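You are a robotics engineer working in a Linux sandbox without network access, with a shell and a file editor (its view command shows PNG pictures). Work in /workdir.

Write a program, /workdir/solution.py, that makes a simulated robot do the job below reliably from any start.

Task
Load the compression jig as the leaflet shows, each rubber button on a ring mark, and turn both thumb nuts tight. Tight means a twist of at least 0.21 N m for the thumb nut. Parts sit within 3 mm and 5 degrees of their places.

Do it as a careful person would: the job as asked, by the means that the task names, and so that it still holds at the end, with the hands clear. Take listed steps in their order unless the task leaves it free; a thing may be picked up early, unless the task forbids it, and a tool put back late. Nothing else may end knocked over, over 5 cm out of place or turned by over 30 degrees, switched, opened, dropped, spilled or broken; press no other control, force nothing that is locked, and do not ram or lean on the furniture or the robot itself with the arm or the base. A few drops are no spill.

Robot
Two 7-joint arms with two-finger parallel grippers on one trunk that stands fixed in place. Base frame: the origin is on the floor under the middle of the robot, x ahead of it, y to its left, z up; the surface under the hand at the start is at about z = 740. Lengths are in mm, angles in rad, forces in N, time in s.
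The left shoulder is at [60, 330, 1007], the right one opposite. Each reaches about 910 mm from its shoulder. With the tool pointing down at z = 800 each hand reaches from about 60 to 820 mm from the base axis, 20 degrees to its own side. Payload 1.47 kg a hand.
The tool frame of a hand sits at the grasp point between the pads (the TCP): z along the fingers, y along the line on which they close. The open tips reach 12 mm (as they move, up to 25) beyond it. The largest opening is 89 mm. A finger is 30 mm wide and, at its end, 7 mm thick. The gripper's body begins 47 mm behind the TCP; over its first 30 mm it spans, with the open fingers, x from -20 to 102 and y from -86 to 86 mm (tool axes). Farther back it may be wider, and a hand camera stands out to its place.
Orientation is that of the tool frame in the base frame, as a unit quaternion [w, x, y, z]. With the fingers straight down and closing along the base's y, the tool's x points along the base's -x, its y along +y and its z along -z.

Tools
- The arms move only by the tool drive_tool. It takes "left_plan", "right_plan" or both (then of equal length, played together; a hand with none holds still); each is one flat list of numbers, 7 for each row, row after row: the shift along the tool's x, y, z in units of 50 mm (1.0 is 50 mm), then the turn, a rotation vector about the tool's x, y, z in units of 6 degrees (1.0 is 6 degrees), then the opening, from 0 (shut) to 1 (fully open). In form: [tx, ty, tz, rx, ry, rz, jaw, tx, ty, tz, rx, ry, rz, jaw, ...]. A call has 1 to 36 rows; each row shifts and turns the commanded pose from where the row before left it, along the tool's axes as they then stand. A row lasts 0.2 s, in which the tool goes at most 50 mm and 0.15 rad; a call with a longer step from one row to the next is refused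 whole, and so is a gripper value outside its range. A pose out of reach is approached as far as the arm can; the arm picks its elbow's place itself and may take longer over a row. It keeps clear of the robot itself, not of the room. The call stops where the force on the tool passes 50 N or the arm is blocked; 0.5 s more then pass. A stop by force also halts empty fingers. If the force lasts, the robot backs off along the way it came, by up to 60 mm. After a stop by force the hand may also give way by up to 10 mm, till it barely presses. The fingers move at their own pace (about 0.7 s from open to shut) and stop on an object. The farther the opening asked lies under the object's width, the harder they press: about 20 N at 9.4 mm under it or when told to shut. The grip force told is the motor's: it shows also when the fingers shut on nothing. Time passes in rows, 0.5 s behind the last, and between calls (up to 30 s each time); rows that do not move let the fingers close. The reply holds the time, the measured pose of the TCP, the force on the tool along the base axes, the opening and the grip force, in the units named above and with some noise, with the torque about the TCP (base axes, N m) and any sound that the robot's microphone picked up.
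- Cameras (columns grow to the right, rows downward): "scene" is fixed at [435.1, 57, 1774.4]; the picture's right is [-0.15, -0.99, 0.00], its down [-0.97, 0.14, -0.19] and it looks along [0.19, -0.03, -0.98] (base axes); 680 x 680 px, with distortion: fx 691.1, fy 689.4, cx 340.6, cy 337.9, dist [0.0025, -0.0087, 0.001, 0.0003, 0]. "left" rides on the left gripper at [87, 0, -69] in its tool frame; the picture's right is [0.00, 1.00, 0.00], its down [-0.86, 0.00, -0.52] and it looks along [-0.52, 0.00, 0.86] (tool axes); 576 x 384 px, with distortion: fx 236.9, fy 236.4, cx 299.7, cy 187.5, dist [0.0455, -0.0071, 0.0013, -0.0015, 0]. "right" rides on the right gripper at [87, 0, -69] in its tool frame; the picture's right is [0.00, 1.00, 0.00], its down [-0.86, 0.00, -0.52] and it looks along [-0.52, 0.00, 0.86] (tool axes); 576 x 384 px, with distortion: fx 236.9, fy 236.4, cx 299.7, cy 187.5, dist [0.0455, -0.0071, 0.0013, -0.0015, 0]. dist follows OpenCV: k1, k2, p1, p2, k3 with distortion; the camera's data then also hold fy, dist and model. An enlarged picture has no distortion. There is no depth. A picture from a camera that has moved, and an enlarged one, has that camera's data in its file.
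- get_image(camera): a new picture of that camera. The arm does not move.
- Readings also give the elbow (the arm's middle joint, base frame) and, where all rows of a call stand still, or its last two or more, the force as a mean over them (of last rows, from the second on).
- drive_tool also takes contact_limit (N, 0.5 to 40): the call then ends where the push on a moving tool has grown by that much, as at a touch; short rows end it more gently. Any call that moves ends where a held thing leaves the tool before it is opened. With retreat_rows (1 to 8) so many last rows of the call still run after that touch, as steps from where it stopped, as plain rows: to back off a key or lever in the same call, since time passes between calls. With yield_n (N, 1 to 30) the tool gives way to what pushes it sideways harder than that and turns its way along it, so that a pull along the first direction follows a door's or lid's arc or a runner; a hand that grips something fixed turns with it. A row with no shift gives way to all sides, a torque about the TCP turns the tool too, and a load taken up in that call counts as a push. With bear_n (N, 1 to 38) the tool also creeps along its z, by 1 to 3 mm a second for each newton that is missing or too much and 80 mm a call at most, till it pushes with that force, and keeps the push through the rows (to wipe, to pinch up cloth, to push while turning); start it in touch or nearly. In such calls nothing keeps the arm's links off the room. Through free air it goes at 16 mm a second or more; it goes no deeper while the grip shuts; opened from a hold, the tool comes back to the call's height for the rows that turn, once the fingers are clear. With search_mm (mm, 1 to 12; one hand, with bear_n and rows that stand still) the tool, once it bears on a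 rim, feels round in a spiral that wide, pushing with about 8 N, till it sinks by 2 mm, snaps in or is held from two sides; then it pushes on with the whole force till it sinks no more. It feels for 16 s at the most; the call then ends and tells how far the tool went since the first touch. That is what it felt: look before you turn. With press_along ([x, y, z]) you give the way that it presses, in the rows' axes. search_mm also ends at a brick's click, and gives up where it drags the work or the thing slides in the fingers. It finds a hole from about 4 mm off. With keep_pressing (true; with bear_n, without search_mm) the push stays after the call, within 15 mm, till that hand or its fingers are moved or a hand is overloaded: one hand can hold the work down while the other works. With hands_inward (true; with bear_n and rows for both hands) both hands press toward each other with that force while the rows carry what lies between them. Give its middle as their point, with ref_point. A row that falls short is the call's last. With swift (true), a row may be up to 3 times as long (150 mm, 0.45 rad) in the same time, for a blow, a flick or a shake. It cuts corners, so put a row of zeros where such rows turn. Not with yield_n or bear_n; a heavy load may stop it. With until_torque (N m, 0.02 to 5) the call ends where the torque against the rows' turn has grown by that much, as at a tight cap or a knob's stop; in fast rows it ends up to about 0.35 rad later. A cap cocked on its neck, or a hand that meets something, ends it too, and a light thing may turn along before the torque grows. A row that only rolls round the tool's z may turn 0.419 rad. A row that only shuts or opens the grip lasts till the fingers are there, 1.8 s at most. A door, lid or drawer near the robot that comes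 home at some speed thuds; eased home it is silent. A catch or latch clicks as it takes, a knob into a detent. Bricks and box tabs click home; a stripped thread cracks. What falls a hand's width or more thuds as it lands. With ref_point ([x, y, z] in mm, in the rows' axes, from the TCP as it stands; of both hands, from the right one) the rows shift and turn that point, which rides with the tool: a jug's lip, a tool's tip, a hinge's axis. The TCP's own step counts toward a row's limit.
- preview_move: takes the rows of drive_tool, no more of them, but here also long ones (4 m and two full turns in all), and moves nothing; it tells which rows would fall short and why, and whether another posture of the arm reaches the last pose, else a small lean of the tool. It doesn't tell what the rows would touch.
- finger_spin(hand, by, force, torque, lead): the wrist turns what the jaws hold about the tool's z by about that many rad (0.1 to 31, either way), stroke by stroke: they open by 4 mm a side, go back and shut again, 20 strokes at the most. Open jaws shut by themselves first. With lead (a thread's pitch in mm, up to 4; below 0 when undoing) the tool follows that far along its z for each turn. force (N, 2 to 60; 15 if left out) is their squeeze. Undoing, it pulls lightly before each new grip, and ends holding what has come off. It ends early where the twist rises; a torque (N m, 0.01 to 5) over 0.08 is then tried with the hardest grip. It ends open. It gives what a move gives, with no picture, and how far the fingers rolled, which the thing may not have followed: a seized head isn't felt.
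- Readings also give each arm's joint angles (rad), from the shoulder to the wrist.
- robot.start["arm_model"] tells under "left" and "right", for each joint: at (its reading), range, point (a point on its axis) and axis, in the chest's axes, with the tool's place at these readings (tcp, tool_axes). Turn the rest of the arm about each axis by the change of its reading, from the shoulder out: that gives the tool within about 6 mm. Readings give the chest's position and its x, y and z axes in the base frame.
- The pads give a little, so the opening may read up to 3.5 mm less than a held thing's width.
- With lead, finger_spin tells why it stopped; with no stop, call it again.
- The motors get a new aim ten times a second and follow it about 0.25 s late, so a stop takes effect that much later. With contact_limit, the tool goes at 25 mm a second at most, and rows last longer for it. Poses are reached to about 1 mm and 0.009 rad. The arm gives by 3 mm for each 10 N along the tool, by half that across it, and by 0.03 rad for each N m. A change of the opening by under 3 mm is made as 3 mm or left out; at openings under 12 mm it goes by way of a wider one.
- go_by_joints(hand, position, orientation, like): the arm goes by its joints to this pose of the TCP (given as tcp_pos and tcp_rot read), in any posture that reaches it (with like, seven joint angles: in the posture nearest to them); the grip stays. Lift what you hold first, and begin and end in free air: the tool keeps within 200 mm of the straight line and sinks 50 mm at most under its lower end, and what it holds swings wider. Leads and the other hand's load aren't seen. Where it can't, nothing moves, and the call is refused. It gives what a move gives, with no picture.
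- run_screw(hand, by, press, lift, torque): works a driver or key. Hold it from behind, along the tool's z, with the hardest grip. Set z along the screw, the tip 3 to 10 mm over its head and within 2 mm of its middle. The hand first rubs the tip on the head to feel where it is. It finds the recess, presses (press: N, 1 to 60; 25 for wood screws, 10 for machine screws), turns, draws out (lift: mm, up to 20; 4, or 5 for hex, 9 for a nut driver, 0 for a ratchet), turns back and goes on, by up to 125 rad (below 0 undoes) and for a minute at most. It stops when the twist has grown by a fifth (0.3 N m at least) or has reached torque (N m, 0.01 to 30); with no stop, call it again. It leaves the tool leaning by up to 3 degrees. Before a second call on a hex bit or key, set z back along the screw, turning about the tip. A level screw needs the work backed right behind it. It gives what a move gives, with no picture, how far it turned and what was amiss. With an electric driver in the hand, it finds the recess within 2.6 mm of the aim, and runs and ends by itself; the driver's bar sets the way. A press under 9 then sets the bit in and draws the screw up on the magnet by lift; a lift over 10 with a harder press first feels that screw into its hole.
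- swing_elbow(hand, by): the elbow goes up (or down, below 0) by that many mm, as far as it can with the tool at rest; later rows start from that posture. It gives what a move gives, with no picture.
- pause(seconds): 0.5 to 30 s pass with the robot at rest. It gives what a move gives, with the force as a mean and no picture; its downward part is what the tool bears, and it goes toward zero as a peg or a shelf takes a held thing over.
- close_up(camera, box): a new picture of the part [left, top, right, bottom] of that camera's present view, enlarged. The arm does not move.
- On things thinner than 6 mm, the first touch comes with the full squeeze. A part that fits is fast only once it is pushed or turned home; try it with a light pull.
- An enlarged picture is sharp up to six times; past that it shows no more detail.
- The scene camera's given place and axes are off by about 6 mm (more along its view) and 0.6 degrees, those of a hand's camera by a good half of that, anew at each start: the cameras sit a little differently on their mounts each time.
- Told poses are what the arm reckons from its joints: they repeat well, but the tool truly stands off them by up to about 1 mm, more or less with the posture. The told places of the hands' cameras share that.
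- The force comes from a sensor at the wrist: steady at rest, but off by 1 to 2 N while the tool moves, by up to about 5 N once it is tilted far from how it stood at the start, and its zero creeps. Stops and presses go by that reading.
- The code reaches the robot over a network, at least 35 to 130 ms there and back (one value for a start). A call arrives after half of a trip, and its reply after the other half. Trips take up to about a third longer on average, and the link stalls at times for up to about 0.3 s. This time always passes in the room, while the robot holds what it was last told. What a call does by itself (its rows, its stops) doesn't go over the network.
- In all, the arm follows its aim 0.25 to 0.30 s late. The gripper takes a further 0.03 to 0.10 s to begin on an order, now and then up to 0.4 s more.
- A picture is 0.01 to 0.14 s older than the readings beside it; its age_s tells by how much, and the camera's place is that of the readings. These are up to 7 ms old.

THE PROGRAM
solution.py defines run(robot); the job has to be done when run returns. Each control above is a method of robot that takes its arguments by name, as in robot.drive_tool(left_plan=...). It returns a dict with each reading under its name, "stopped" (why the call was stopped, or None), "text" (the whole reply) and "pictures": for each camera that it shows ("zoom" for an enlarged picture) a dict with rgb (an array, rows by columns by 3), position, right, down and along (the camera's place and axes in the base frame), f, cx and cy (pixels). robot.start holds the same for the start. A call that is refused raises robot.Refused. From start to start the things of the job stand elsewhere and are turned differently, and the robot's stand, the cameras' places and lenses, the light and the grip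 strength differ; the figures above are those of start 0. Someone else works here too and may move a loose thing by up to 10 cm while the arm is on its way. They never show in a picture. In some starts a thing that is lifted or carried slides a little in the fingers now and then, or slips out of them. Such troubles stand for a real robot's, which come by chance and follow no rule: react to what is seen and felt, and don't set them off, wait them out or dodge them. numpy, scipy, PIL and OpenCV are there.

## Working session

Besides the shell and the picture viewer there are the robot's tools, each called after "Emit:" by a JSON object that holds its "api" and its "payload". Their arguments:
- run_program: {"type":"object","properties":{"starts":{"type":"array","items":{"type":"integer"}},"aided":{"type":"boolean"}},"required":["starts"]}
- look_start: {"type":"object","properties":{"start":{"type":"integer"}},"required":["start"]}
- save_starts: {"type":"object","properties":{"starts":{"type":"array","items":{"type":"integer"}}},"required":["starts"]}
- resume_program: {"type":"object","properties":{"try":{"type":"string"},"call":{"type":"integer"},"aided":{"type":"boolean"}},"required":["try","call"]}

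Start 0 reads:
time: 0.0
left_tcp_pos: [432.3, 165.7, 1066.1]
left_tcp_rot: [0.0, 0.001, 1.0, 0.0]
left_force: [0.0, 0.0, 0.0]
left_wrist_torque: [0.0, 0.0, 0.0]
left_gripper_width: 88.7
left_finger_force: 0.0
left_joint angles: [0.691, -0.255, -0.241, 2.014, -0.061, 1.375, -2.672]
left_elbow: [49.0, 355.0, 1303.0]
right_tcp_pos: [479.7, -234.2, 1012.8]
right_tcp_rot: [0.0, 0.001, 1.0, 0.0]
right_force: [0.0, 0.0, 0.0]
right_wrist_torque: [0.0, 0.0, 0.0]
right_gripper_width: 88.7
right_finger_force: 0.0
right_joint angles: [1.672, -0.579, -1.183, 2.047, -0.545, 1.368, -2.466]
right_elbow: [123.3, -467.9, 1263.0]
chest position: [0.1, -0.0, 1007.1]
chest axes: [[1.0, -0.0004, 0.0], [0.0004, 1.0, 0.0], [0.0, 0.0, 1.0]]
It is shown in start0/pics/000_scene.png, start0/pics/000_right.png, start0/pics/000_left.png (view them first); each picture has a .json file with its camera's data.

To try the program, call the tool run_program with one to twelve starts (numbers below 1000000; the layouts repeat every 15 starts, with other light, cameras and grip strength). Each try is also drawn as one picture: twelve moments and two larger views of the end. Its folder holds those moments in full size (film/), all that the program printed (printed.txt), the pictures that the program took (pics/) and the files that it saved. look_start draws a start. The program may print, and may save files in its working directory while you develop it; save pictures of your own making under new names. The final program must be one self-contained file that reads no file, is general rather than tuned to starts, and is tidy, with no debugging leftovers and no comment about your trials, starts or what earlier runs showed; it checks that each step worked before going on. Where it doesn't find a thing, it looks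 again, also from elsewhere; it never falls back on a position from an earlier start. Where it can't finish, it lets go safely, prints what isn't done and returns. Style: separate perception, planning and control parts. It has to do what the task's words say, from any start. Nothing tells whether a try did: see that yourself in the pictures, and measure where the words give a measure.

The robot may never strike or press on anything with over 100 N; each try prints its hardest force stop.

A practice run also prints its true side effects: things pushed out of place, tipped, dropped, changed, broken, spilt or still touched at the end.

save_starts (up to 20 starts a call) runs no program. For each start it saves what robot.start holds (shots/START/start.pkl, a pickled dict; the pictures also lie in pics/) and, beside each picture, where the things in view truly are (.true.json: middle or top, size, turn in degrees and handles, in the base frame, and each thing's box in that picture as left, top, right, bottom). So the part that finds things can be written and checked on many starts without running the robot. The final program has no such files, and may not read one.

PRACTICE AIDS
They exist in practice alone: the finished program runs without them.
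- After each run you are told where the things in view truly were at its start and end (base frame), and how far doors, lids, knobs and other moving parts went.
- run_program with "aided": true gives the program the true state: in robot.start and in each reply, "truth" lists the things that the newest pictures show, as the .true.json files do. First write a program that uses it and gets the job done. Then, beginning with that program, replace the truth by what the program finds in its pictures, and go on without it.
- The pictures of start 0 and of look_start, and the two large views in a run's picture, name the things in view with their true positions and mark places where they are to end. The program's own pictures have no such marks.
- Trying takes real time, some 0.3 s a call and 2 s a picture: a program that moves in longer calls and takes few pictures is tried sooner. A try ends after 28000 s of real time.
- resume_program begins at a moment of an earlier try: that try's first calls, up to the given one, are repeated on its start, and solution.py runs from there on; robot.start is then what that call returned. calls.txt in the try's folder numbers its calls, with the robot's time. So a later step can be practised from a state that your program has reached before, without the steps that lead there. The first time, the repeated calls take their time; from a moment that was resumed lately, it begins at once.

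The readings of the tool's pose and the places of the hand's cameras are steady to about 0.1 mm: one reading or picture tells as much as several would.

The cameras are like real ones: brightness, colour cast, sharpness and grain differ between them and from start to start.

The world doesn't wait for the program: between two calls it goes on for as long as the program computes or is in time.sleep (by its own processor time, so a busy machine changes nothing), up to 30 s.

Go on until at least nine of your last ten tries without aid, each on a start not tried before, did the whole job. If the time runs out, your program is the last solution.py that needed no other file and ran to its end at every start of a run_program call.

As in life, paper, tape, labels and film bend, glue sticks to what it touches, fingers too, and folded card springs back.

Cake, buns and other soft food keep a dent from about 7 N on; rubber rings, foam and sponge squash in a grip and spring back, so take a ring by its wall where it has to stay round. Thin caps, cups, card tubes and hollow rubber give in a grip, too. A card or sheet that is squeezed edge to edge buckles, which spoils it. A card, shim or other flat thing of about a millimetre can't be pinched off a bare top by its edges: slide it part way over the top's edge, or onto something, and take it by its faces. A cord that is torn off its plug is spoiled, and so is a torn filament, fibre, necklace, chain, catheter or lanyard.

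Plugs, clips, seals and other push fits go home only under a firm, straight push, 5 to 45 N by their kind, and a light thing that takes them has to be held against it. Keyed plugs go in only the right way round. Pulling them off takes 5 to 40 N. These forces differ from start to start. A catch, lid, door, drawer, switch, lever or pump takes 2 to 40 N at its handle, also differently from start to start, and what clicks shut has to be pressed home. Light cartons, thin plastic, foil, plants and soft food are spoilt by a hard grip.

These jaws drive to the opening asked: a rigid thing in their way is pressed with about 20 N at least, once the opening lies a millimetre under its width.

```bash
cd /workdir; ls -laR . | head -50; cat start0/pics/*.json; nproc; python3 -c "import cv2, scipy, numpy; print(cv2.__version__, scipy.__version__, numpy.__version__)"
```

```text
.:
total 16
drwxr-xr-x  4 agent agent 4096 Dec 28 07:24 .
drwxr-xr-x 22 root  root  4096 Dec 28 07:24 ..
drwxr-xr-x  2 agent agent 4096 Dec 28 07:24 pics
drwxr-xr-x  3 agent agent 4096 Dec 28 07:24 start0

./pics:
total 8
drwxr-xr-x 2 agent agent 4096 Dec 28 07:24 .
drwxr-xr-x 4 agent agent 4096 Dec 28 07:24 ..

./start0:
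total 12
drwxr-xr-x 3 agent agent 4096 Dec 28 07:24 .
drwxr-xr-x 4 agent agent 4096 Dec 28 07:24 ..
drwxr-xr-x 2 agent agent 4096 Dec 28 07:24 pics

./start0/pics:
total 1148
drwxr-xr-x 2 agent agent   4096 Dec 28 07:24 .
drwxr-xr-x 3 agent agent   4096 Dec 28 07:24 ..
-rw-r--r-- 1 agent agent    272 Jan  1  1970 000_left.json
-rw-r--r-- 1 agent agent 264227 Jan  1  1970 000_left.png
-rw-r--r-- 1 agent agent    274 Jan  1  1970 000_right.json
-rw-r--r-- 1 agent agent 288089 Jan  1  1970 000_right.png
-rw-r--r-- 1 agent agent    272 Jan  1  1970 000_scene.json
-rw-r--r-- 1 agent agent 594738 Jan  1  1970 000_scene.png
{"position": [346.0, 165.9, 1135.4], "right": [0.0012, 1.0, -0.0005], "down": [0.8559, -0.0008, 0.5172], "along": [0.5172, -0.001, -0.8559], "f": 236.9, "cx": 299.7, "cy": 187.5, "fy": 236.4, "dist": [0.0455, -0.0071, 0.0013, -0.0015, 0], "model": "radial", "age_s": 0.05}{"position": [393.9, -232.5, 1081.2], "right": [0.0015, 1.0, 0.0005], "down": [0.8557, -0.0015, 0.5174], "along": [0.5174, -0.0004, -0.8557], "f": 236.9, "cx": 299.7, "cy": 187.5, "fy": 236.4, "dist": [0.0455, -0.0071, 0.0013, -0.0015, 0], "model": "radial", "age_s": 0.043}{"position": [435.1, 57.0, 1774.4], "right": [-0.1456, -0.9893, 0.0], "down": [-0.9716, 0.143, -0.1886], "along": [0.1866, -0.0275, -0.9821], "f": 691.1, "cx": 340.6, "cy": 337.9, "fy": 689.4, "dist": [0.0025, -0.0087, 0.001, 0.0003, 0], "model": "radial", "age_s": 0.031}2
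4.12.0 1.16.1 2.3.5
```

View /workdir/start0/pics/000_scene.png

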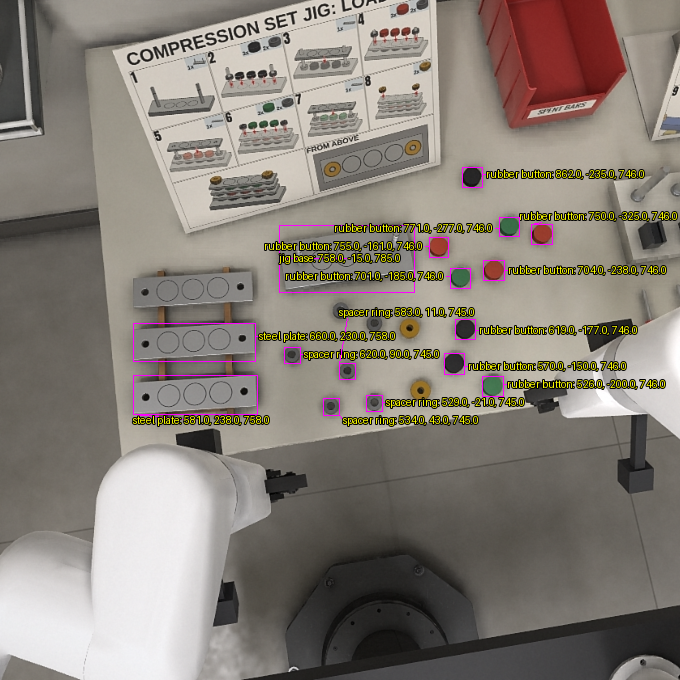

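View /workdir/start0/pics/000_right.png

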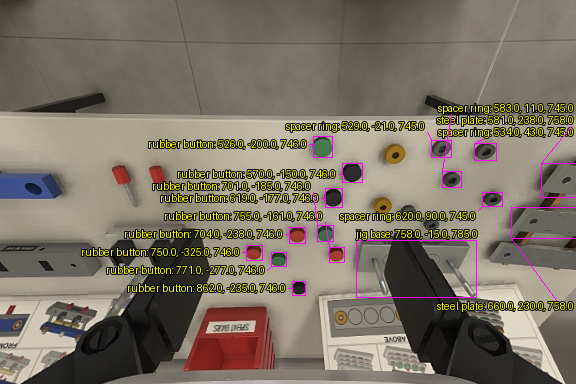

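View /workdir/start0/pics/000_left.png

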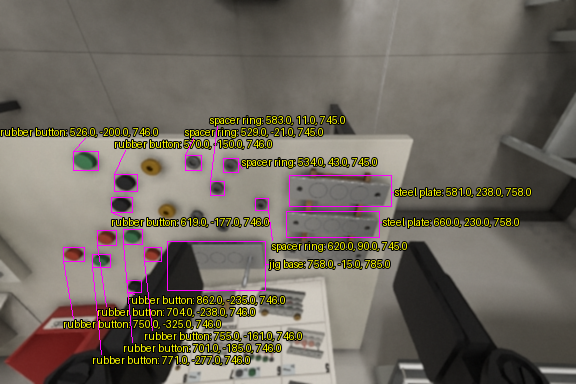

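Emit:
{"api": "save_starts", "payload": {"starts": [0,1,2,3,4,5,6,7,8,9,10,11,12,13,14]}}

```text
shots/0: start.pkl, pics/000_scene.true.json, pics/000_right.true.json, pics/000_left.true.json
shots/1: start.pkl, pics/000_scene.true.json, pics/000_right.true.json, pics/000_left.true.json
shots/2: start.pkl, pics/000_scene.true.json, pics/000_right.true.json, pics/000_left.true.json
shots/3: start.pkl, pics/000_scene.true.json, pics/000_right.true.json, pics/000_left.true.json
shots/4: start.pkl, pics/000_scene.true.json, pics/000_right.true.json, pics/000_left.true.json
shots/5: start.pkl, pics/000_scene.true.json, pics/000_right.true.json, pics/000_left.true.json
shots/6: start.pkl, pics/000_scene.true.json, pics/000_right.true.json, pics/000_left.true.json
shots/7: start.pkl, pics/000_scene.true.json, pics/000_right.true.json, pics/000_left.true.json
shots/8: start.pkl, pics/000_scene.true.json, pics/000_right.true.json, pics/000_left.true.json
shots/9: start.pkl, pics/000_scene.true.json, pics/000_right.true.json, pics/000_left.true.json
shots/10: start.pkl, pics/000_scene.true.json, pics/000_right.true.json, pics/000_left.true.json
shots/11: start.pkl, pics/000_scene.true.json, pics/000_right.true.json, pics/000_left.true.json
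shots/12: start.pkl, pics/000_scene.true.json, pics/000_right.true.json, pics/000_left.true.json
shots/13: start.pkl, pics/000_scene.true.json, pics/000_right.true.json, pics/000_left.true.json
shots/14: start.pkl, pics/000_scene.true.json, pics/000_right.true.json, pics/000_left.true.json
```

```bash
cd /workdir; ls shots/0/pics; cat shots/0/pics/000_scene.true.json; echo; python3 -c "
import pickle
d=pickle.load(open('shots/0/start.pkl','rb'))
for k,v in d.items():
    if k=='pictures':
        for c,p in v.items(): print(c,{a:(b if a!='rgb' else b.shape) for a,b in p.items()})
    else: print(k,v)
"
python3 -c "
from PIL import Image
ims=[Image.open(f'shots/{i}/pics/000_scene.png') for i in range(15)]
for k in range(4):
    M=Image.new('RGB',(1360,1360))
    for j,im in enumerate(ims[4*k:4*k+4]): M.paste(im,((j%2)*680,(j//2)*680))
    M.save(f'pics/m{k}.png')
"
```

```text
000_left.json
000_left.png
000_left.true.json
000_right.json
000_right.png
000_right.true.json
000_scene.json
000_scene.png
000_scene.true.json
{"time_s": 0.0, "things": [{"name": "jig base", "centre": [758.0, -15.0, 785.0], "size": [200.0, 76.0, 90.0], "yaw": -90.0, "tilt": 0, "foot_top_z": [740.0, 830.0], "box": [279, 225, 414, 292]}, {"name": "rubber button", "centre": [619.0, -177.0, 746.0], "size": [29.0, 29.0, 12.0], "yaw": -78.0, "tilt": 0, "foot_top_z": [740.0, 752.0], "box": [455, 319, 475, 339]}, {"name": "rubber button", "centre": [570.0, -150.0, 746.0], "size": [29.0, 29.0, 12.0], "yaw": -88.0, "tilt": 0, "foot_top_z": [740.0, 752.0], "box": [444, 353, 464, 374]}, {"name": "rubber button", "centre": [862.0, -235.0, 746.0], "size": [29.0, 29.0, 12.0], "yaw": -67.0, "tilt": 0, "foot_top_z": [740.0, 752.0], "box": [462, 167, 482, 187]}, {"name": "spacer ring", "centre": [534.0, 43.0, 745.0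], "size": [24.0, 23.0, 9.0], "yaw": -93.0, "tilt": 0, "foot_top_z": [740.0, 749.0], "box": [323, 398, 339, 415]}, {"name": "spacer ring", "centre": [620.0, 90.0, 745.0], "size": [24.0, 23.0, 9.0], "yaw": -91.0, "tilt": 0, "foot_top_z": [740.0, 749.0], "box": [284, 347, 300, 363]}, {"name": "steel plate", "centre": [581.0, 238.0, 758.0], "size": [180.0, 46.0, 8.0], "yaw": -95.0, "tilt": 0, "foot_top_z": [754.0, 762.0], "box": [133, 375, 257, 414]}, {"name": "rubber button", "centre": [704.0, -238.0, 746.0], "size": [29.0, 29.0, 12.0], "yaw": -66.0, "tilt": 0, "foot_top_z": [740.0, 752.0], "box": [483, 260, 504, 280]}, {"name": "rubber button", "centre": [750.0, -325.0, 746.0], "size": [29.0, 29.0, 12.0], "yaw": -79.0, "tilt": 0, "foot_top_z": [740.0, 752.0], "box": [531, 224, 552, 244]}, {"name": "rubber button", "centre": [755.0, -161.0, 746.0], "size": [29.0, 29.0, 12.0], "yaw": -61.0, "tilt": 0, "foot_top_z": [740.0, 752.0], "box": [429, 237, 448, 257]}, {"name": "spacer ring", "centre": [529.0, -21.0, 745.0], "size": [24.0, 23.0, 9.0], "yaw": -92.0, "tilt": 0, "foot_top_z": [740.0, 749.0], "box": [366, 395, 382, 411]}, {"name": "spacer ring", "centre": [583.0, 11.0, 745.0], "size": [24.0, 23.0, 9.0], "yaw": -108.0, "tilt": 0, "foot_top_z": [740.0, 749.0], "box": [339, 363, 355, 379]}, {"name": "steel plate", "centre": [660.0, 230.0, 758.0], "size": [180.0, 46.0, 8.0], "yaw": -95.0, "tilt": 0, "foot_top_z": [754.0, 762.0], "box": [133, 323, 255, 361]}, {"name": "rubber button", "centre": [526.0, -200.0, 746.0], "size": [29.0, 29.0, 12.0], "yaw": -74.0, "tilt": 0, "foot_top_z": [740.0, 752.0], "box": [482, 376, 503, 396]}, {"name": "rubber button", "centre": [701.0, -185.0, 746.0], "size": [29.0, 29.0, 12.0], "yaw": -96.0, "tilt": 0, "foot_top_z": [740.0, 752.0], "box":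 [450, 268, 470, 288]}, {"name": "rubber button", "centre": [771.0, -277.0, 746.0], "size": [29.0, 29.0, 12.0], "yaw": -91.0, "tilt": 0, "foot_top_z": [740.0, 752.0], "box": [499, 217, 519, 236]}]}
stopped None
text time: 0.0
left_tcp_pos: [432.3, 165.7, 1066.1]
left_tcp_rot: [0.0, 0.001, 1.0, 0.0]
left_force: [0.0, 0.0, 0.0]
left_wrist_torque: [0.0, 0.0, 0.0]
left_gripper_width: 88.7
left_finger_force: 0.0
left_joint angles: [0.691, -0.255, -0.241, 2.014, -0.061, 1.375, -2.672]
left_elbow: [49.0, 355.0, 1303.0]
right_tcp_pos: [479.7, -234.2, 1012.8]
right_tcp_rot: [0.0, 0.001, 1.0, 0.0]
right_force: [0.0, 0.0, 0.0]
right_wrist_torque: [0.0, 0.0, 0.0]
right_gripper_width: 88.7
right_finger_force: 0.0
right_joint angles: [1.672, -0.579, -1.183, 2.047, -0.545, 1.368, -2.466]
right_elbow: [123.3, -467.9, 1263.0]
chest position: [0.1, -0.0, 1007.1]
chest axes: [[1.0, -0.0004, 0.0], [0.0004, 1.0, 0.0], [0.0, 0.0, 1.0]]
time 0.0
left_tcp_pos [432.3, 165.7, 1066.1]
left_tcp_rot [0.0, 0.001, 1.0, 0.0]
left_force [0.0, 0.0, 0.0]
left_wrist_torque [0.0, 0.0, 0.0]
left_gripper_width 88.7
left_finger_force 0.0
left_joint angles [0.691, -0.255, -0.241, 2.014, -0.061, 1.375, -2.672]
left_elbow [49.0, 355.0, 1303.0]
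right_tcp_pos [479.7, -234.2, 1012.8]
right_tcp_rot [0.0, 0.001, 1.0, 0.0]
right_force [0.0, 0.0, 0.0]
right_wrist_torque [0.0, 0.0, 0.0]
right_gripper_width 88.7
right_finger_force 0.0
right_joint angles [1.672, -0.579, -1.183, 2.047, -0.545, 1.368, -2.466]
right_elbow [123.3, -467.9, 1263.0]
chest position [0.1, -0.0, 1007.1]
chest axes [[1.0, -0.0004, 0.0], [0.0004, 1.0, 0.0], [0.0, 0.0, 1.0]]
scene {'position': array([ 435.1,   57. , 1774.4]), 'right': array([-0.1456, -0.9893,  0.    ]), 'down': array([-0.9716,  0.143 , -0.1886]), 'along': array([ 0.1866, -0.0275, -0.9821]), 'f': 691.1, 'cx': 340.6, 'cy': 337.9, 'fy': 689.4, 'dist': array([ 0.0025, -0.0087,  0.001 ,  0.0003,  0.    ]), 'model': 'radial', 'age_s': 0.031, 'rgb': (680, 680, 3)}
right {'position': array([ 393.9, -232.5, 1081.2]), 'right': array([1.5e-03, 1.0e+00, 5.0e-04]), 'down': array([ 0.8557, -0.0015,  0.5174]), 'along': array([ 5.174e-01, -4.000e-04, -8.557e-01]), 'f': 236.9, 'cx': 299.7, 'cy': 187.5, 'fy': 236.4, 'dist': array([ 0.0455, -0.0071,  0.0013, -0.0015,  0.    ]), 'model': 'radial', 'age_s': 0.043, 'rgb': (384, 576, 3)}
left {'position': array([ 346. ,  165.9, 1135.4]), 'right': array([ 1.2e-03,  1.0e+00, -5.0e-04]), 'down': array([ 8.559e-01, -8.000e-04,  5.172e-01]), 'along': array([ 0.5172, -0.001 , -0.8559]), 'f': 236.9, 'cx': 299.7, 'cy': 187.5, 'fy': 236.4, 'dist': array([ 0.0455, -0.0071,  0.0013, -0.0015,  0.    ]), 'model': 'radial', 'age_s': 0.05, 'rgb': (384, 576, 3)}
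arm_model {'left': {'at': [0.6915, -0.25429, -0.24068, 2.01341, -0.06109, 1.37532, -2.67192], 'range': [[-3.05433, 3.05433], [-2.02458, 2.05949], [-3.05433, 3.05433], [-0.05236, 3.15905], [-3.05433, 3.05433], [-1.65806, 3.10669], [-3.05433, 3.05433]], 'point': [[60.0, 330.0, 0.0], [60.0, 330.0, 0.0], [3.2, 377.0, 283.6], [49.2, 355.2, 296.4], [364.3, 200.4, 305.9], [364.3, 200.4, 305.9], [432.1, 165.9, 209.0]], 'axis': [[0.0, 0.0, -1.0], [0.6377, 0.7703, 0.0], [0.1938, -0.1604, -0.9678], [0.4417, 0.8952, -0.06], [-0.8746, 0.4445, 0.1937], [0.4531, 0.8915, 0.0], [-0.0004, 0.0003, 1.0]], 'slides': [False, False, False, False, False, False, False], 'tcp': [432.1, 165.9, 59.2], 'tool_axes': [[-1.0, 0.0005, -0.0004], [0.0005, 1.0, -0.0003], [0.0004, -0.0003, -1.0]]}, 'right': {'at': [1.6722, -0.57962, -1.18368, 2.0471, -0.54419, 1.36886, -2.4658], 'range': [[-3.05433, 3.05433], [-2.02458, 2.05949], [-3.05433, 3.05433], [-0.05236, 3.15905], [-3.05433, 3.05433], [-1.65806, 3.10669], [-3.05433, 3.05433]], 'point': [[60.0, -330.0, 0.0], [60.0, -330.0, 0.0], [76.2, -489.6, 245.2], [122.9, -468.2, 256.0], [420.3, -281.6, 252.5], [420.3, -281.6, 252.5], [479.7, -234.0, 155.6]], 'axis': [[0.0, 0.0, 1.0], [-0.9949, -0.1012, 0.0], [0.0554, -0.5449, 0.8367], [-0.4539, 0.7326, 0.5072], [0.765, 0.6123, -0.1998], [-0.6249, 0.7807, -0.0001], [0.0006, 0.0004, -1.0]], 'slides': [False, False, False, False, False, False, False], 'tcp': [479.8, -234.0, 5.8], 'tool_axes': [[-1.0, 0.0008, -0.0006], [0.0008, 1.0, 0.0004], [0.0006, 0.0004, -1.0]]}}
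```

View /workdir/pics/m0.png

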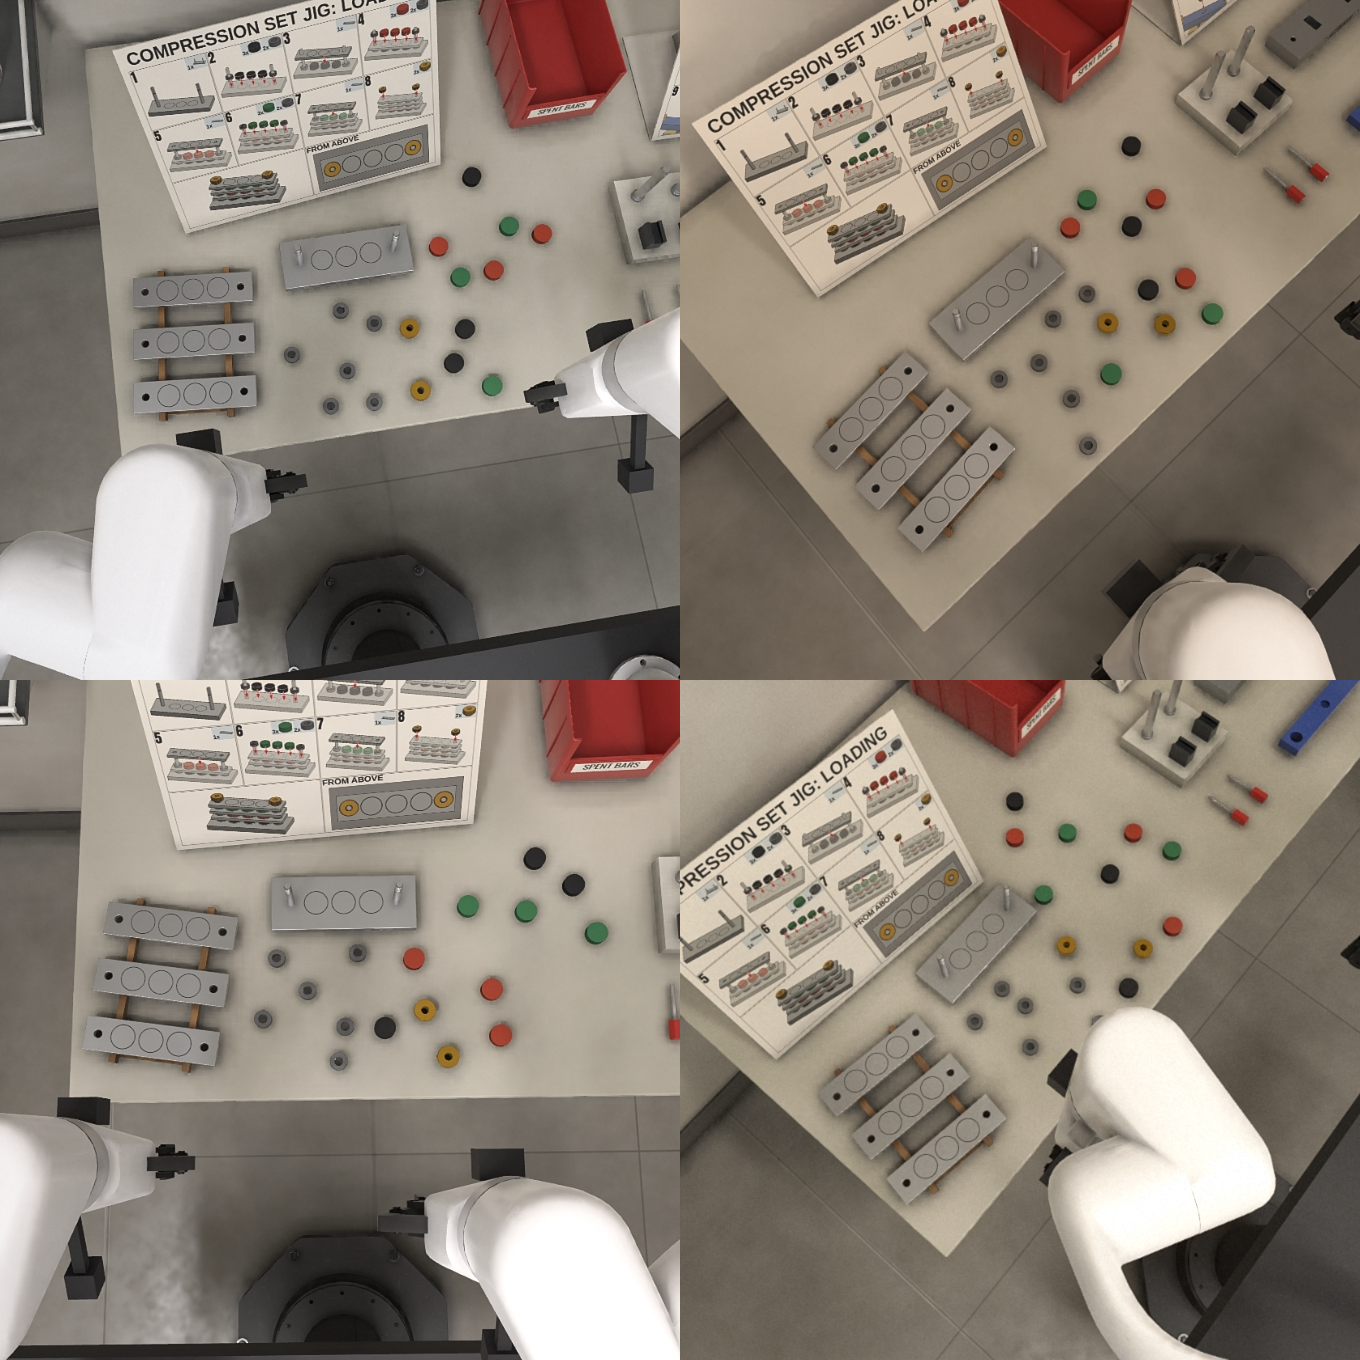

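View /workdir/pics/m1.png

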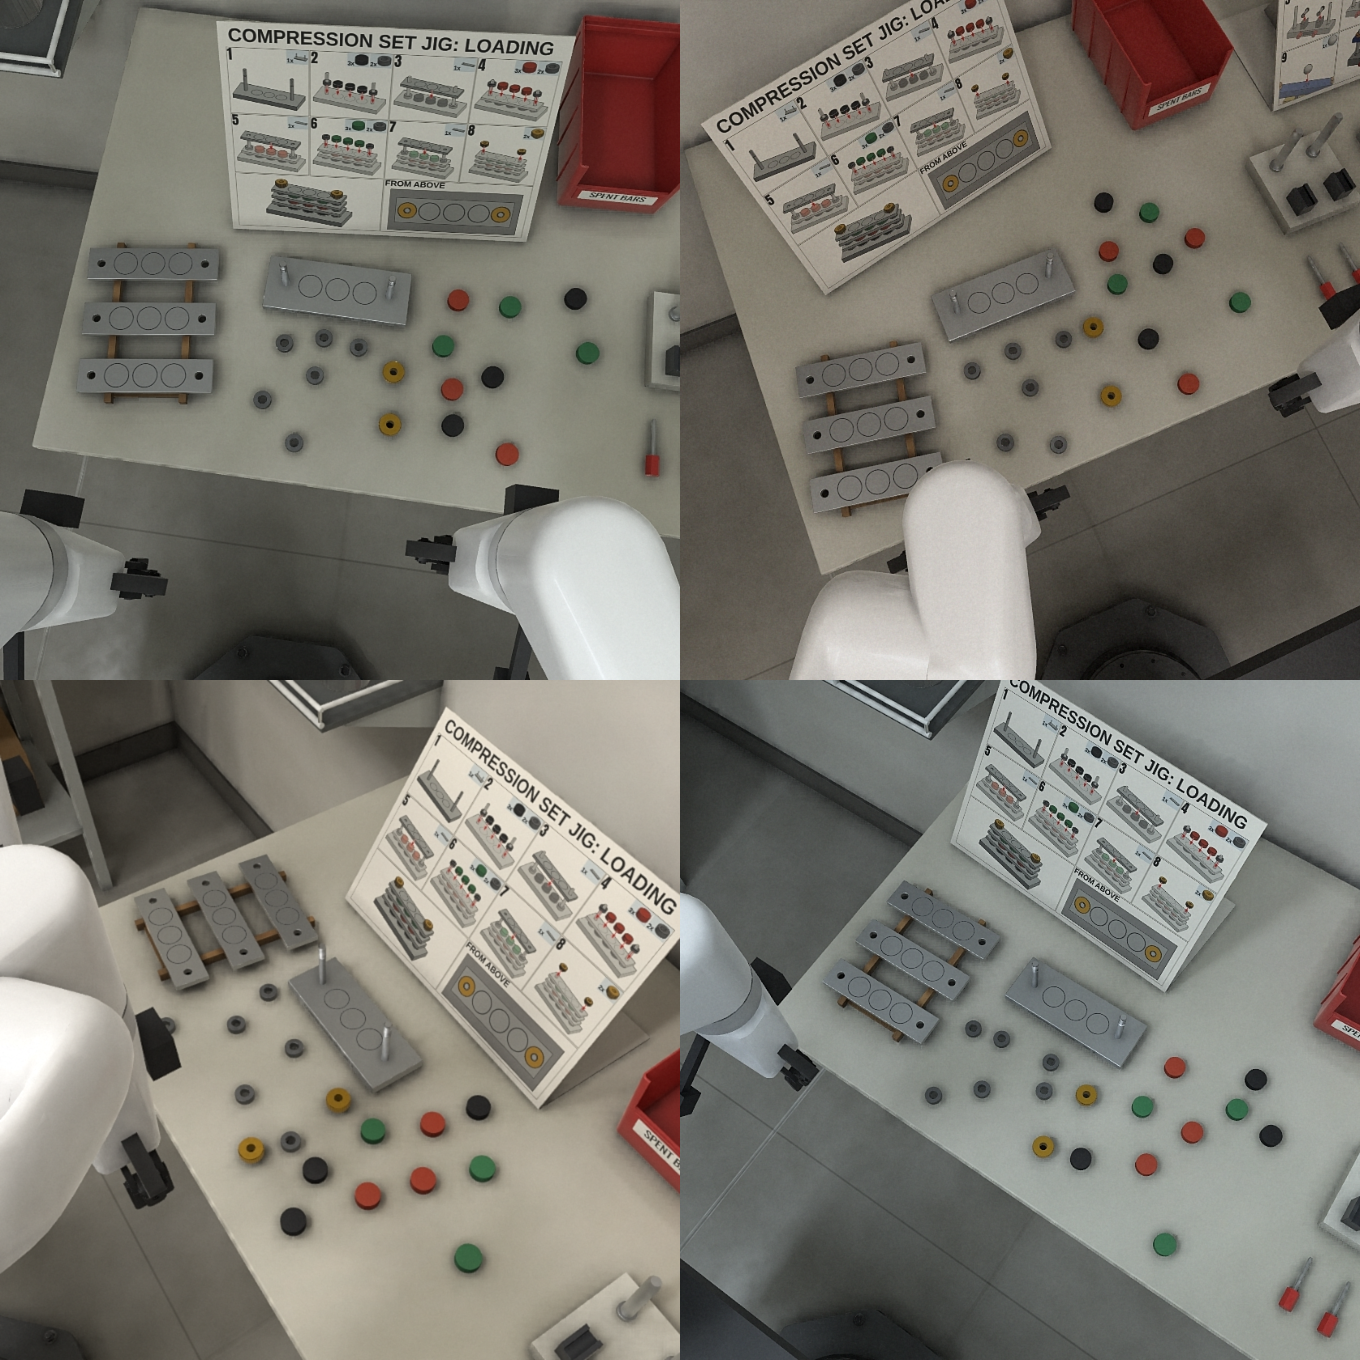

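View /workdir/pics/m2.png

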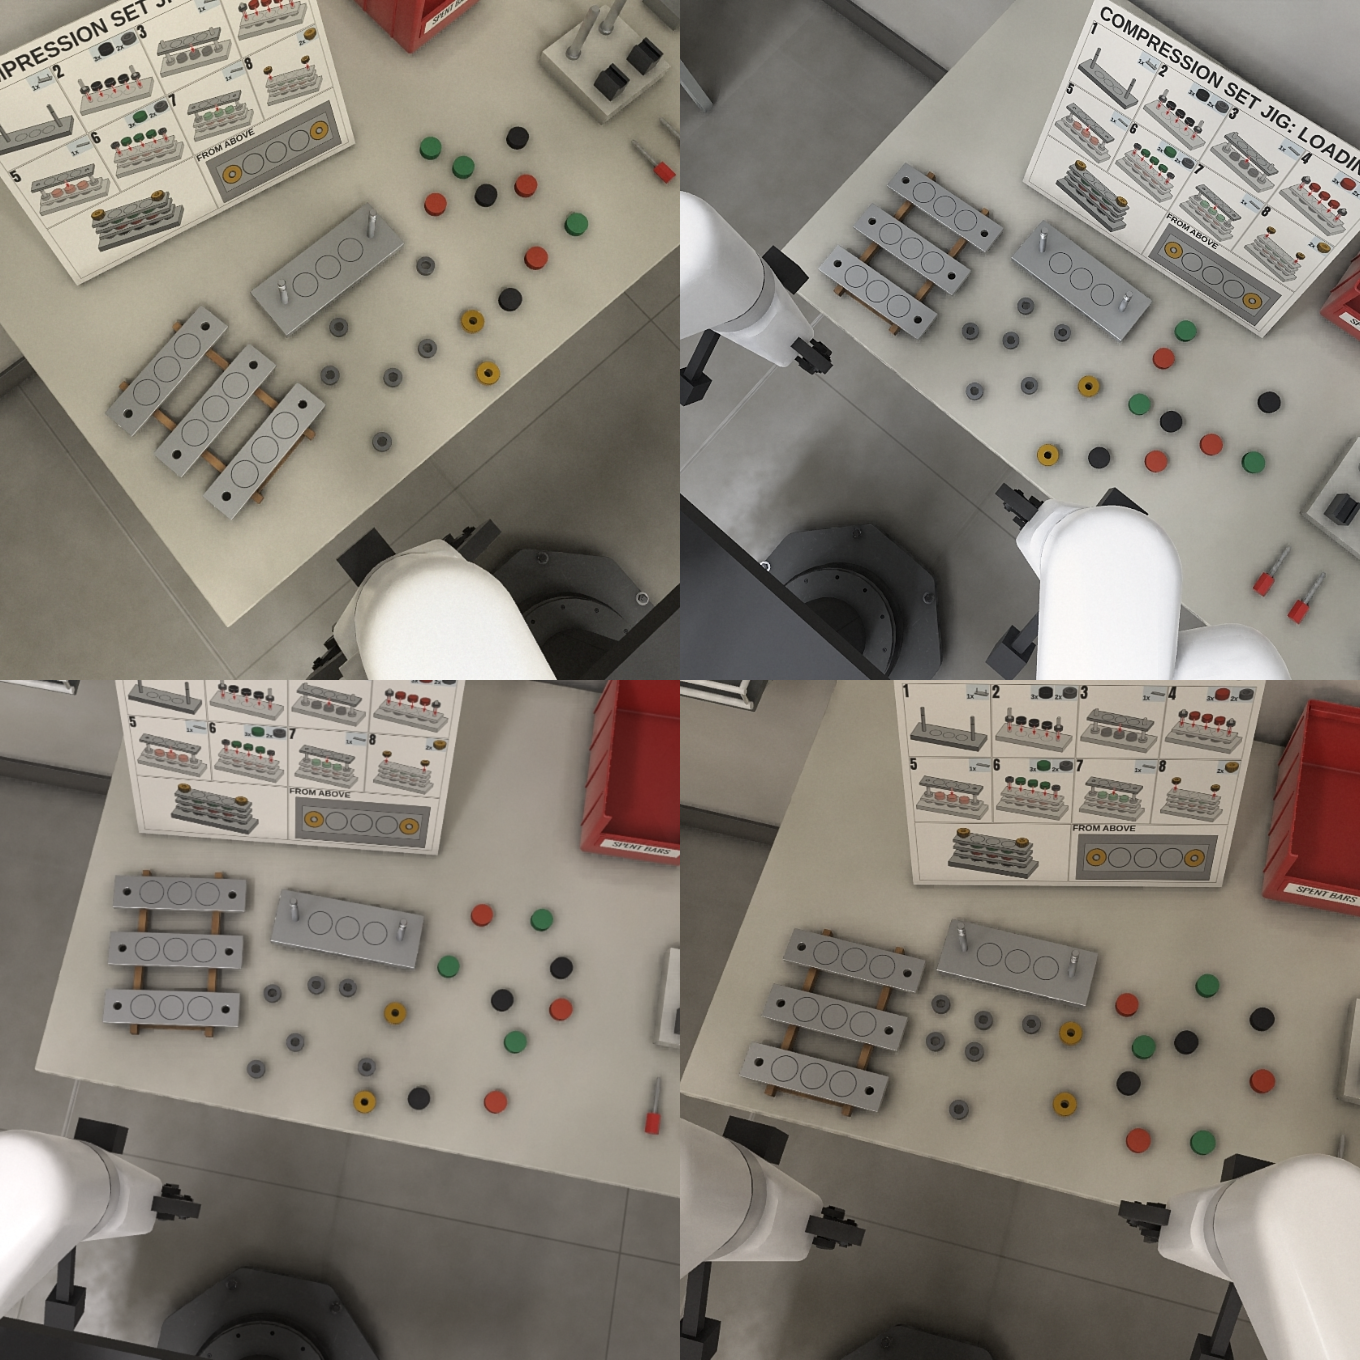

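View /workdir/pics/m3.png

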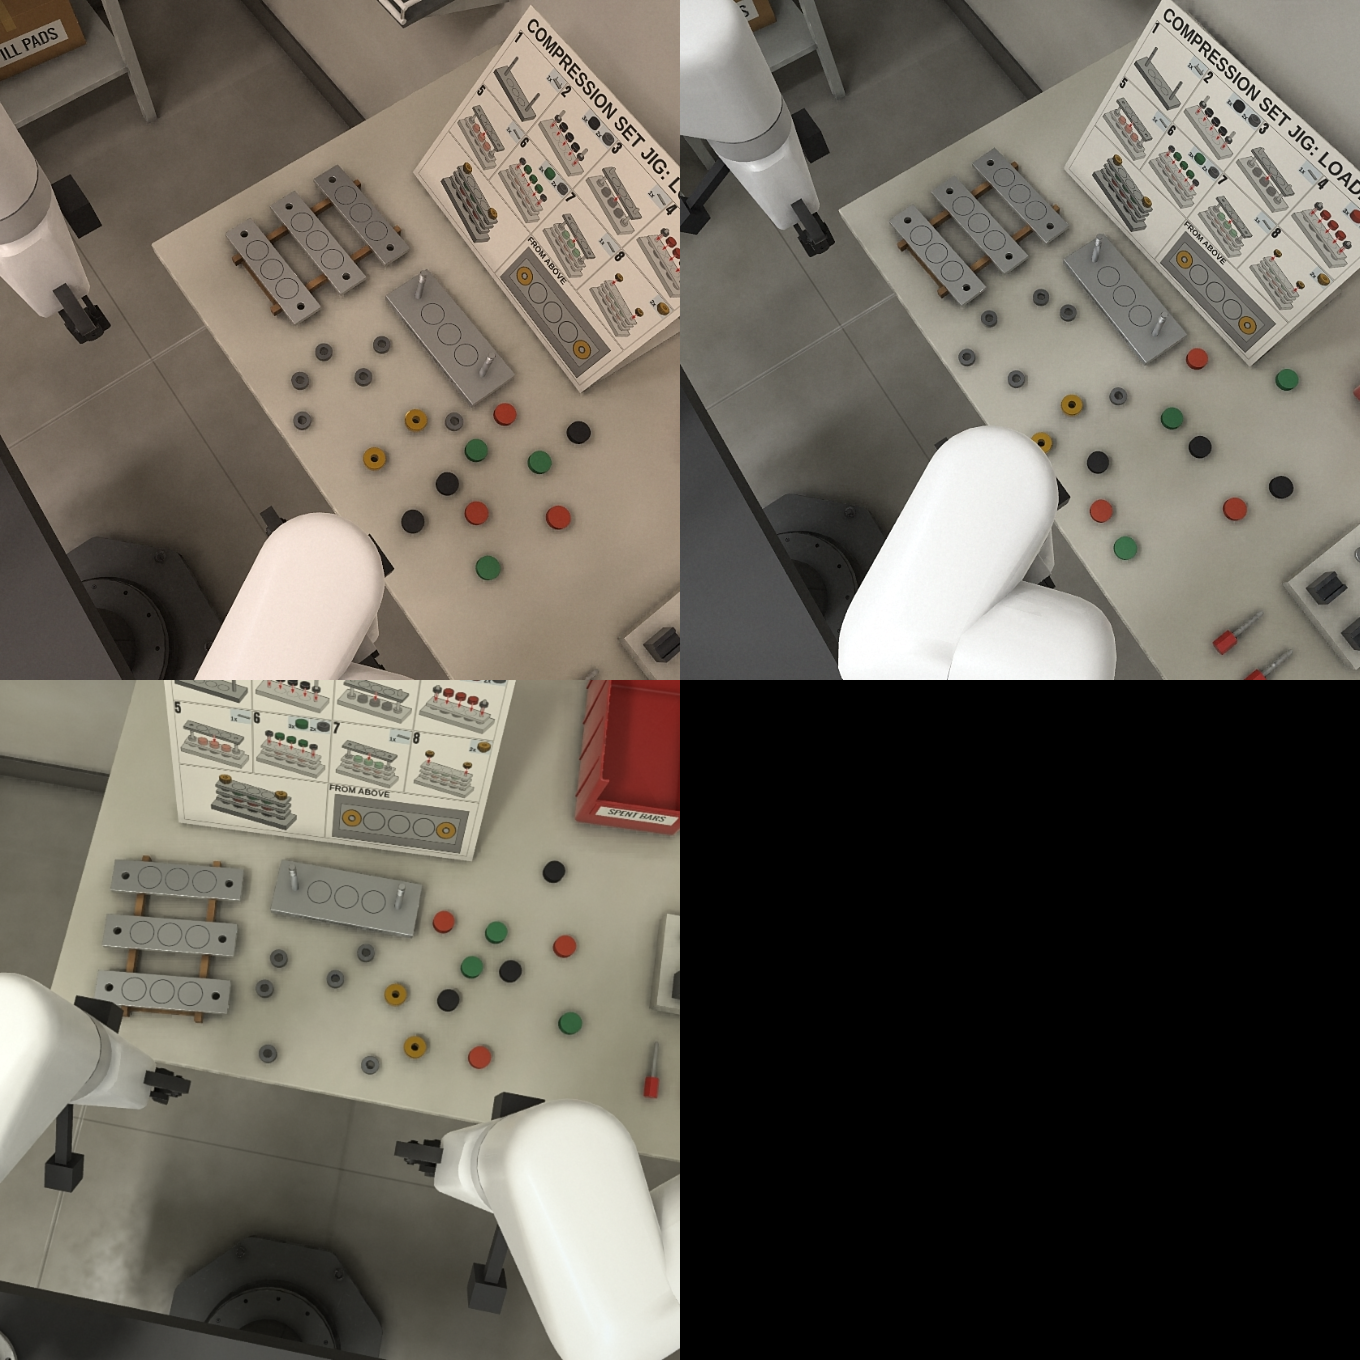

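```bash
cd /workdir; python3 -c "
import json,pickle
import numpy as np
for i in range(15):
    d=pickle.load(open(f'shots/{i}/start.pkl','rb'))
    T={}
    for c in ['scene','left','right']:
        for t in json.load(open(f'shots/{i}/pics/000_{c}.true.json'))['things']:
            T[(t['name'],tuple(t['centre']))]=t
    print('==',i,d['left_tcp_pos'],d['right_tcp_pos'],d['chest position'],d['pictures']['scene']['position'],d['pictures']['scene']['f'],d['pictures']['left']['f'],d['pictures']['right']['f'])
    for n in sorted(set(k[0] for k in T)):
        L=[t for k,t in T.items() if k[0]==n]
        print('  ',n,L[0]['size'],L[0].get('foot_top_z'),[(int(t['centre'][0]),int(t['centre'][1]))+((t['yaw'],) if t['size'][0]>50 else ()) for t in L])
"
```

```text
== 0 [432.3, 165.7, 1066.1] [479.7, -234.2, 1012.8] [0.1, -0.0, 1007.1] [ 435.1   57.  1774.4] 691.1 236.9 236.9
   jig base [200.0, 76.0, 90.0] [740.0, 830.0] [(758, -15, -90.0)]
   rubber button [29.0, 29.0, 12.0] [740.0, 752.0] [(619, -177), (570, -150), (862, -235), (704, -238), (750, -325), (755, -161), (526, -200), (701, -185), (771, -277)]
   spacer ring [24.0, 23.0, 9.0] [740.0, 749.0] [(534, 43), (620, 90), (529, -21), (583, 11)]
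   steel plate [180.0, 46.0, 8.0] [754.0, 762.0] [(581, 238, -95.0), (660, 230, -95.0)]
== 1 [353.5, 169.8, 1115.0] [406.9, -220.5, 1077.2] [-0.1, -0.1, 1007.1] [ 447.6  222.2 1757.8] 741.6 236.9 236.9
   jig base [200.0, 76.0, 90.0] [740.0, 830.0] [(758, -15, -90.0)]
   rubber button [29.0, 29.0, 12.0] [740.0, 752.0] [(619, -185), (707, -241), (804, -339), (594, -238), (714, -300), (768, -172), (530, -226), (566, -55), (784, -223)]
   spacer ring [24.0, 23.0, 9.0] [740.0, 749.0] [(516, 39), (668, 65), (675, -116), (647, 7)]
   steel plate [180.0, 46.0, 8.0] [754.0, 762.0] [(593, 207, -84.0), (673, 215, -84.0)]
== 2 [417.0, 202.0, 1040.7] [371.3, -124.1, 1111.7] [0.0, 0.1, 1006.9] [ 429.9  -14.7 1789.1] 773.0 236.9 236.9
   jig base [200.0, 76.0, 90.0] [740.0, 830.0] [(758, -15, -90.0)]
   rubber button [29.0, 29.0, 12.0] [740.0, 752.0] [(583, -69), (820, -284), (781, -336), (634, -215), (570, -225), (678, -111), (711, -363), (752, -188), (744, -268)]
   spacer ring [24.0, 23.0, 9.0] [740.0, 749.0] [(682, 78), (688, -34), (598, 97), (636, 36)]
   steel plate [180.0, 46.0, 8.0] [754.0, 762.0] [(569, 245, -98.0), (648, 233, -98.0)]
== 3 [442.5, 135.3, 1028.7] [344.0, -186.9, 1114.4] [0.1, -0.1, 1007.1] [ 431.4  261.9 1740.2] 691.4 236.9 236.9
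   jig base [200.0, 76.0, 90.0] [740.0, 830.0] [(758, -15, -90.0)]
   rubber button [29.0, 29.0, 12.0] [740.0, 752.0] [(534, -107), (675, -242), (878, -248), (543, -233), (692, -326), (834, -196), (624, -340), (732, -146), (774, -257)]
   spacer ring [24.0, 23.0, 9.0] [740.0, 749.0] [(678, 82), (681, 16), (589, 59), (636, 14)]
   steel plate [180.0, 46.0, 8.0] [754.0, 762.0] [(583, 249, -99.0), (662, 237, -99.0)]
== 4 [363.2, 146.2, 1107.0] [416.7, -202.1, 1092.4] [0.1, 0.2, 1006.9] [ 397.3  -60.9 1791.2] 791.0 236.9 236.9
   jig base [200.0, 76.0, 90.0] [740.0, 830.0] [(758, -15, -90.0)]
   rubber button [29.0, 29.0, 12.0] [740.0, 752.0] [(592, -194), (665, -241), (794, -347), (641, -188), (563, -269), (769, -184), (717, -368), (700, -170), (769, -257)]
   spacer ring [24.0, 23.0, 9.0] [740.0, 749.0] [(674, 47), (592, 64), (540, 13), (635, -1)]
   steel plate [180.0, 46.0, 8.0] [754.0, 762.0] [(600, 223, -82.0), (679, 233, -82.0)]
== 5 [444.6, 128.6, 1012.3] [443.2, -226.7, 1079.3] [-0.0, 0.1, 1007.0] [ 409.5   99.9 1739.5] 713.8 236.9 236.9
   jig base [200.0, 76.0, 90.0] [740.0, 830.0] [(758, -15, -90.0)]
   rubber button [29.0, 29.0, 12.0] [740.0, 752.0] [(613, -183), (711, -255), (838, -216), (531, -206), (730, -318), (761, -189), (611, -332), (708, -178), (795, -273)]
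   spacer ring [24.0, 23.0, 9.0] [740.0, 749.0] [(524, -1), (669, 70), (674, 5), (614, 3)]
   steel plate [180.0, 46.0, 8.0] [754.0, 762.0] [(571, 245, -101.0), (650, 230, -101.0)]
== 6 [445.4, 123.9, 1051.0] [423.8, -184.9, 1047.7] [0.0, 0.1, 1007.1] [ 398.4 -520.7 1623.8] 833.0 236.9 236.9
   jig base [200.0, 76.0, 90.0] [740.0, 830.0] [(758, -15, -90.0)]
   rubber button [29.0, 29.0, 12.0] [740.0, 752.0] [(606, -165), (553, -204), (816, -202), (639, -224), (703, -243), (755, -191), (689, -342), (691, -159), (769, -268)]
   spacer ring [24.0, 23.0, 9.0] [740.0, 749.0] [(553, 113), (674, -7), (631, 65), (692, 88)]
   steel plate [180.0, 46.0, 8.0] [754.0, 762.0] [(623, 236, -97.0), (702, 226, -97.0)]
== 7 [426.4, 181.8, 1046.7] [354.7, -600.8, 1017.3] [0.1, -0.0, 1007.3] [ 333.4 -203.3 1877.9] 831.7 236.9 236.9
   jig base [200.0, 76.0, 90.0] [740.0, 830.0] [(758, -15, -90.0)]
   rubber button [29.0, 29.0, 12.0] [740.0, 752.0] [(579, -139), (815, -284), (754, -340), (623, -217), (697, -247), (766, -179), (545, -292), (690, -171), (761, -283)]
   spacer ring [24.0, 23.0, 9.0] [740.0, 749.0] [(539, 83), (674, -28), (585, 31), (664, 51)]
   steel plate [180.0, 46.0, 8.0] [754.0, 762.0] [(610, 229, -89.0), (690, 231, -89.0)]
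== 8 [421.5, 190.5, 1083.7] [436.9, -250.0, 1095.9] [0.2, 0.1, 1007.0] [ 486.7  208.4 1732.5] 785.2 236.9 236.9
   jig base [200.0, 76.0, 90.0] [740.0, 830.0] [(758, -15, -90.0)]
   rubber button [29.0, 29.0, 12.0] [740.0, 752.0] [(575, -173), (705, -248), (741, -340), (596, -239), (681, -300), (738, -186), (596, -314), (805, -237), (755, -252)]
   spacer ring [24.0, 23.0, 9.0] [740.0, 749.0] [(688, 24), (646, 73), (540, 77), (593, 13)]
   steel plate [180.0, 46.0, 8.0] [754.0, 762.0] [(623, 195, -78.0), (701, 211, -78.0)]
== 9 [433.6, 162.0, 1010.2] [447.1, -208.9, 1076.6] [-0.2, -0.1, 1007.0] [ 435.4 -143.8 1768.4] 737.0 236.9 236.9
   jig base [200.0, 76.0, 90.0] [740.0, 830.0] [(758, -15, -90.0)]
   rubber button [29.0, 29.0, 12.0] [740.0, 752.0] [(571, -190), (674, -238), (782, -330), (616, -254), (682, -300), (740, -177), (699, -360), (665, -189), (792, -178)]
   spacer ring [24.0, 23.0, 9.0] [740.0, 749.0] [(680, -42), (678, 24), (536, 2), (600, 62)]
   steel plate [180.0, 46.0, 8.0] [754.0, 762.0] [(559, 199, -87.0), (639, 204, -87.0)]
== 10 [370.9, 125.8, 1102.2] [337.7, -618.8, 1104.2] [-0.0, 0.1, 1007.0] [ 409.3  -74.4 1914.4] 891.9 236.9 236.9
   jig base [200.0, 76.0, 90.0] [740.0, 830.0] [(758, -15, -90.0)]
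   rubber button [29.0, 29.0, 12.0] [740.0, 752.0] [(548, -152), (701, -240), (762, -312), (563, -253), (704, -319), (815, -193), (648, -266), (734, -160), (824, -275)]
   spacer ring [24.0, 23.0, 9.0] [740.0, 749.0] [(545, 67), (674, 11), (591, 24), (651, 68)]
   steel plate [180.0, 46.0, 8.0] [754.0, 762.0] [(603, 193, -81.0), (682, 206, -81.0)]
== 11 [381.3, 89.8, 1072.5] [451.1, -260.5, 1016.6] [-0.1, -0.1, 1007.0] [ 391.3 -107.6 1713.3] 795.4 236.9 236.9
   jig base [200.0, 76.0, 90.0] [740.0, 830.0] [(758, -15, -90.0)]
   rubber button [29.0, 29.0, 12.0] [740.0, 752.0] [(636, -190), (707, -251), (762, -340), (569, -217), (681, -353), (738, -167), (586, -294), (687, -199), (790, -263)]
   spacer ring [24.0, 23.0, 9.0] [740.0, 749.0] [(682, -53), (680, 67), (552, 8), (672, 8)]
   steel plate [180.0, 46.0, 8.0] [754.0, 762.0] [(545, 191, -90.0), (625, 191, -90.0)]
== 12 [366.6, 137.3, 1113.7] [407.2, -220.6, 1031.1] [0.0, 0.1, 1007.1] [ 398.4 -251.7 1740.4] 765.8 236.9 236.9
   jig base [200.0, 76.0, 90.0] [740.0, 830.0] [(758, -15, -90.0)]
   rubber button [29.0, 29.0, 12.0] [740.0, 752.0] [(561, -192), (816, -226), (628, -179), (635, -230), (718, -296), (751, -149), (604, -292), (687, -166), (746, -227)]
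   spacer ring [24.0, 23.0, 9.0] [740.0, 749.0] [(520, 2), (601, 67), (550, 51), (624, 5)]
   steel plate [180.0, 46.0, 8.0] [754.0, 762.0] [(609, 210, -89.0), (689, 211, -89.0)]
== 13 [420.6, 193.4, 1040.3] [407.0, -219.8, 1074.8] [-0.1, -0.0, 1006.9] [ 393.  -278.4 1741.8] 733.3 236.9 236.9
   jig base [200.0, 76.0, 90.0] [740.0, 830.0] [(758, -15, -90.0)]
   rubber button [29.0, 29.0, 12.0] [740.0, 752.0] [(581, -188), (709, -251), (763, -356), (545, -242), (693, -342), (787, -150), (542, -298), (702, -198), (872, -247)]
   spacer ring [24.0, 23.0, 9.0] [740.0, 749.0] [(518, 40), (578, 71), (660, 56), (678, 13)]
   steel plate [180.0, 46.0, 8.0] [754.0, 762.0] [(569, 197, -85.0), (649, 204, -85.0)]
== 14 [436.1, 154.7, 1011.8] [415.0, -205.3, 1066.5] [-0.1, 0.1, 1006.8] [ 381.7  -81.2 1784.3] 777.2 236.9 236.9
   jig base [200.0, 76.0, 90.0] [740.0, 830.0] [(758, -15, -90.0)]
   rubber button [29.0, 29.0, 12.0] [740.0, 752.0] [(642, -178), (698, -254), (853, -293), (572, -231), (747, -322), (750, -154), (641, -344), (694, -202), (749, -227)]
   spacer ring [24.0, 23.0, 9.0] [740.0, 749.0] [(524, 47), (657, 60), (611, 70), (687, -56)]
   steel plate [180.0, 46.0, 8.0] [754.0, 762.0] [(578, 202, -84.0), (658, 210, -84.0)]
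```

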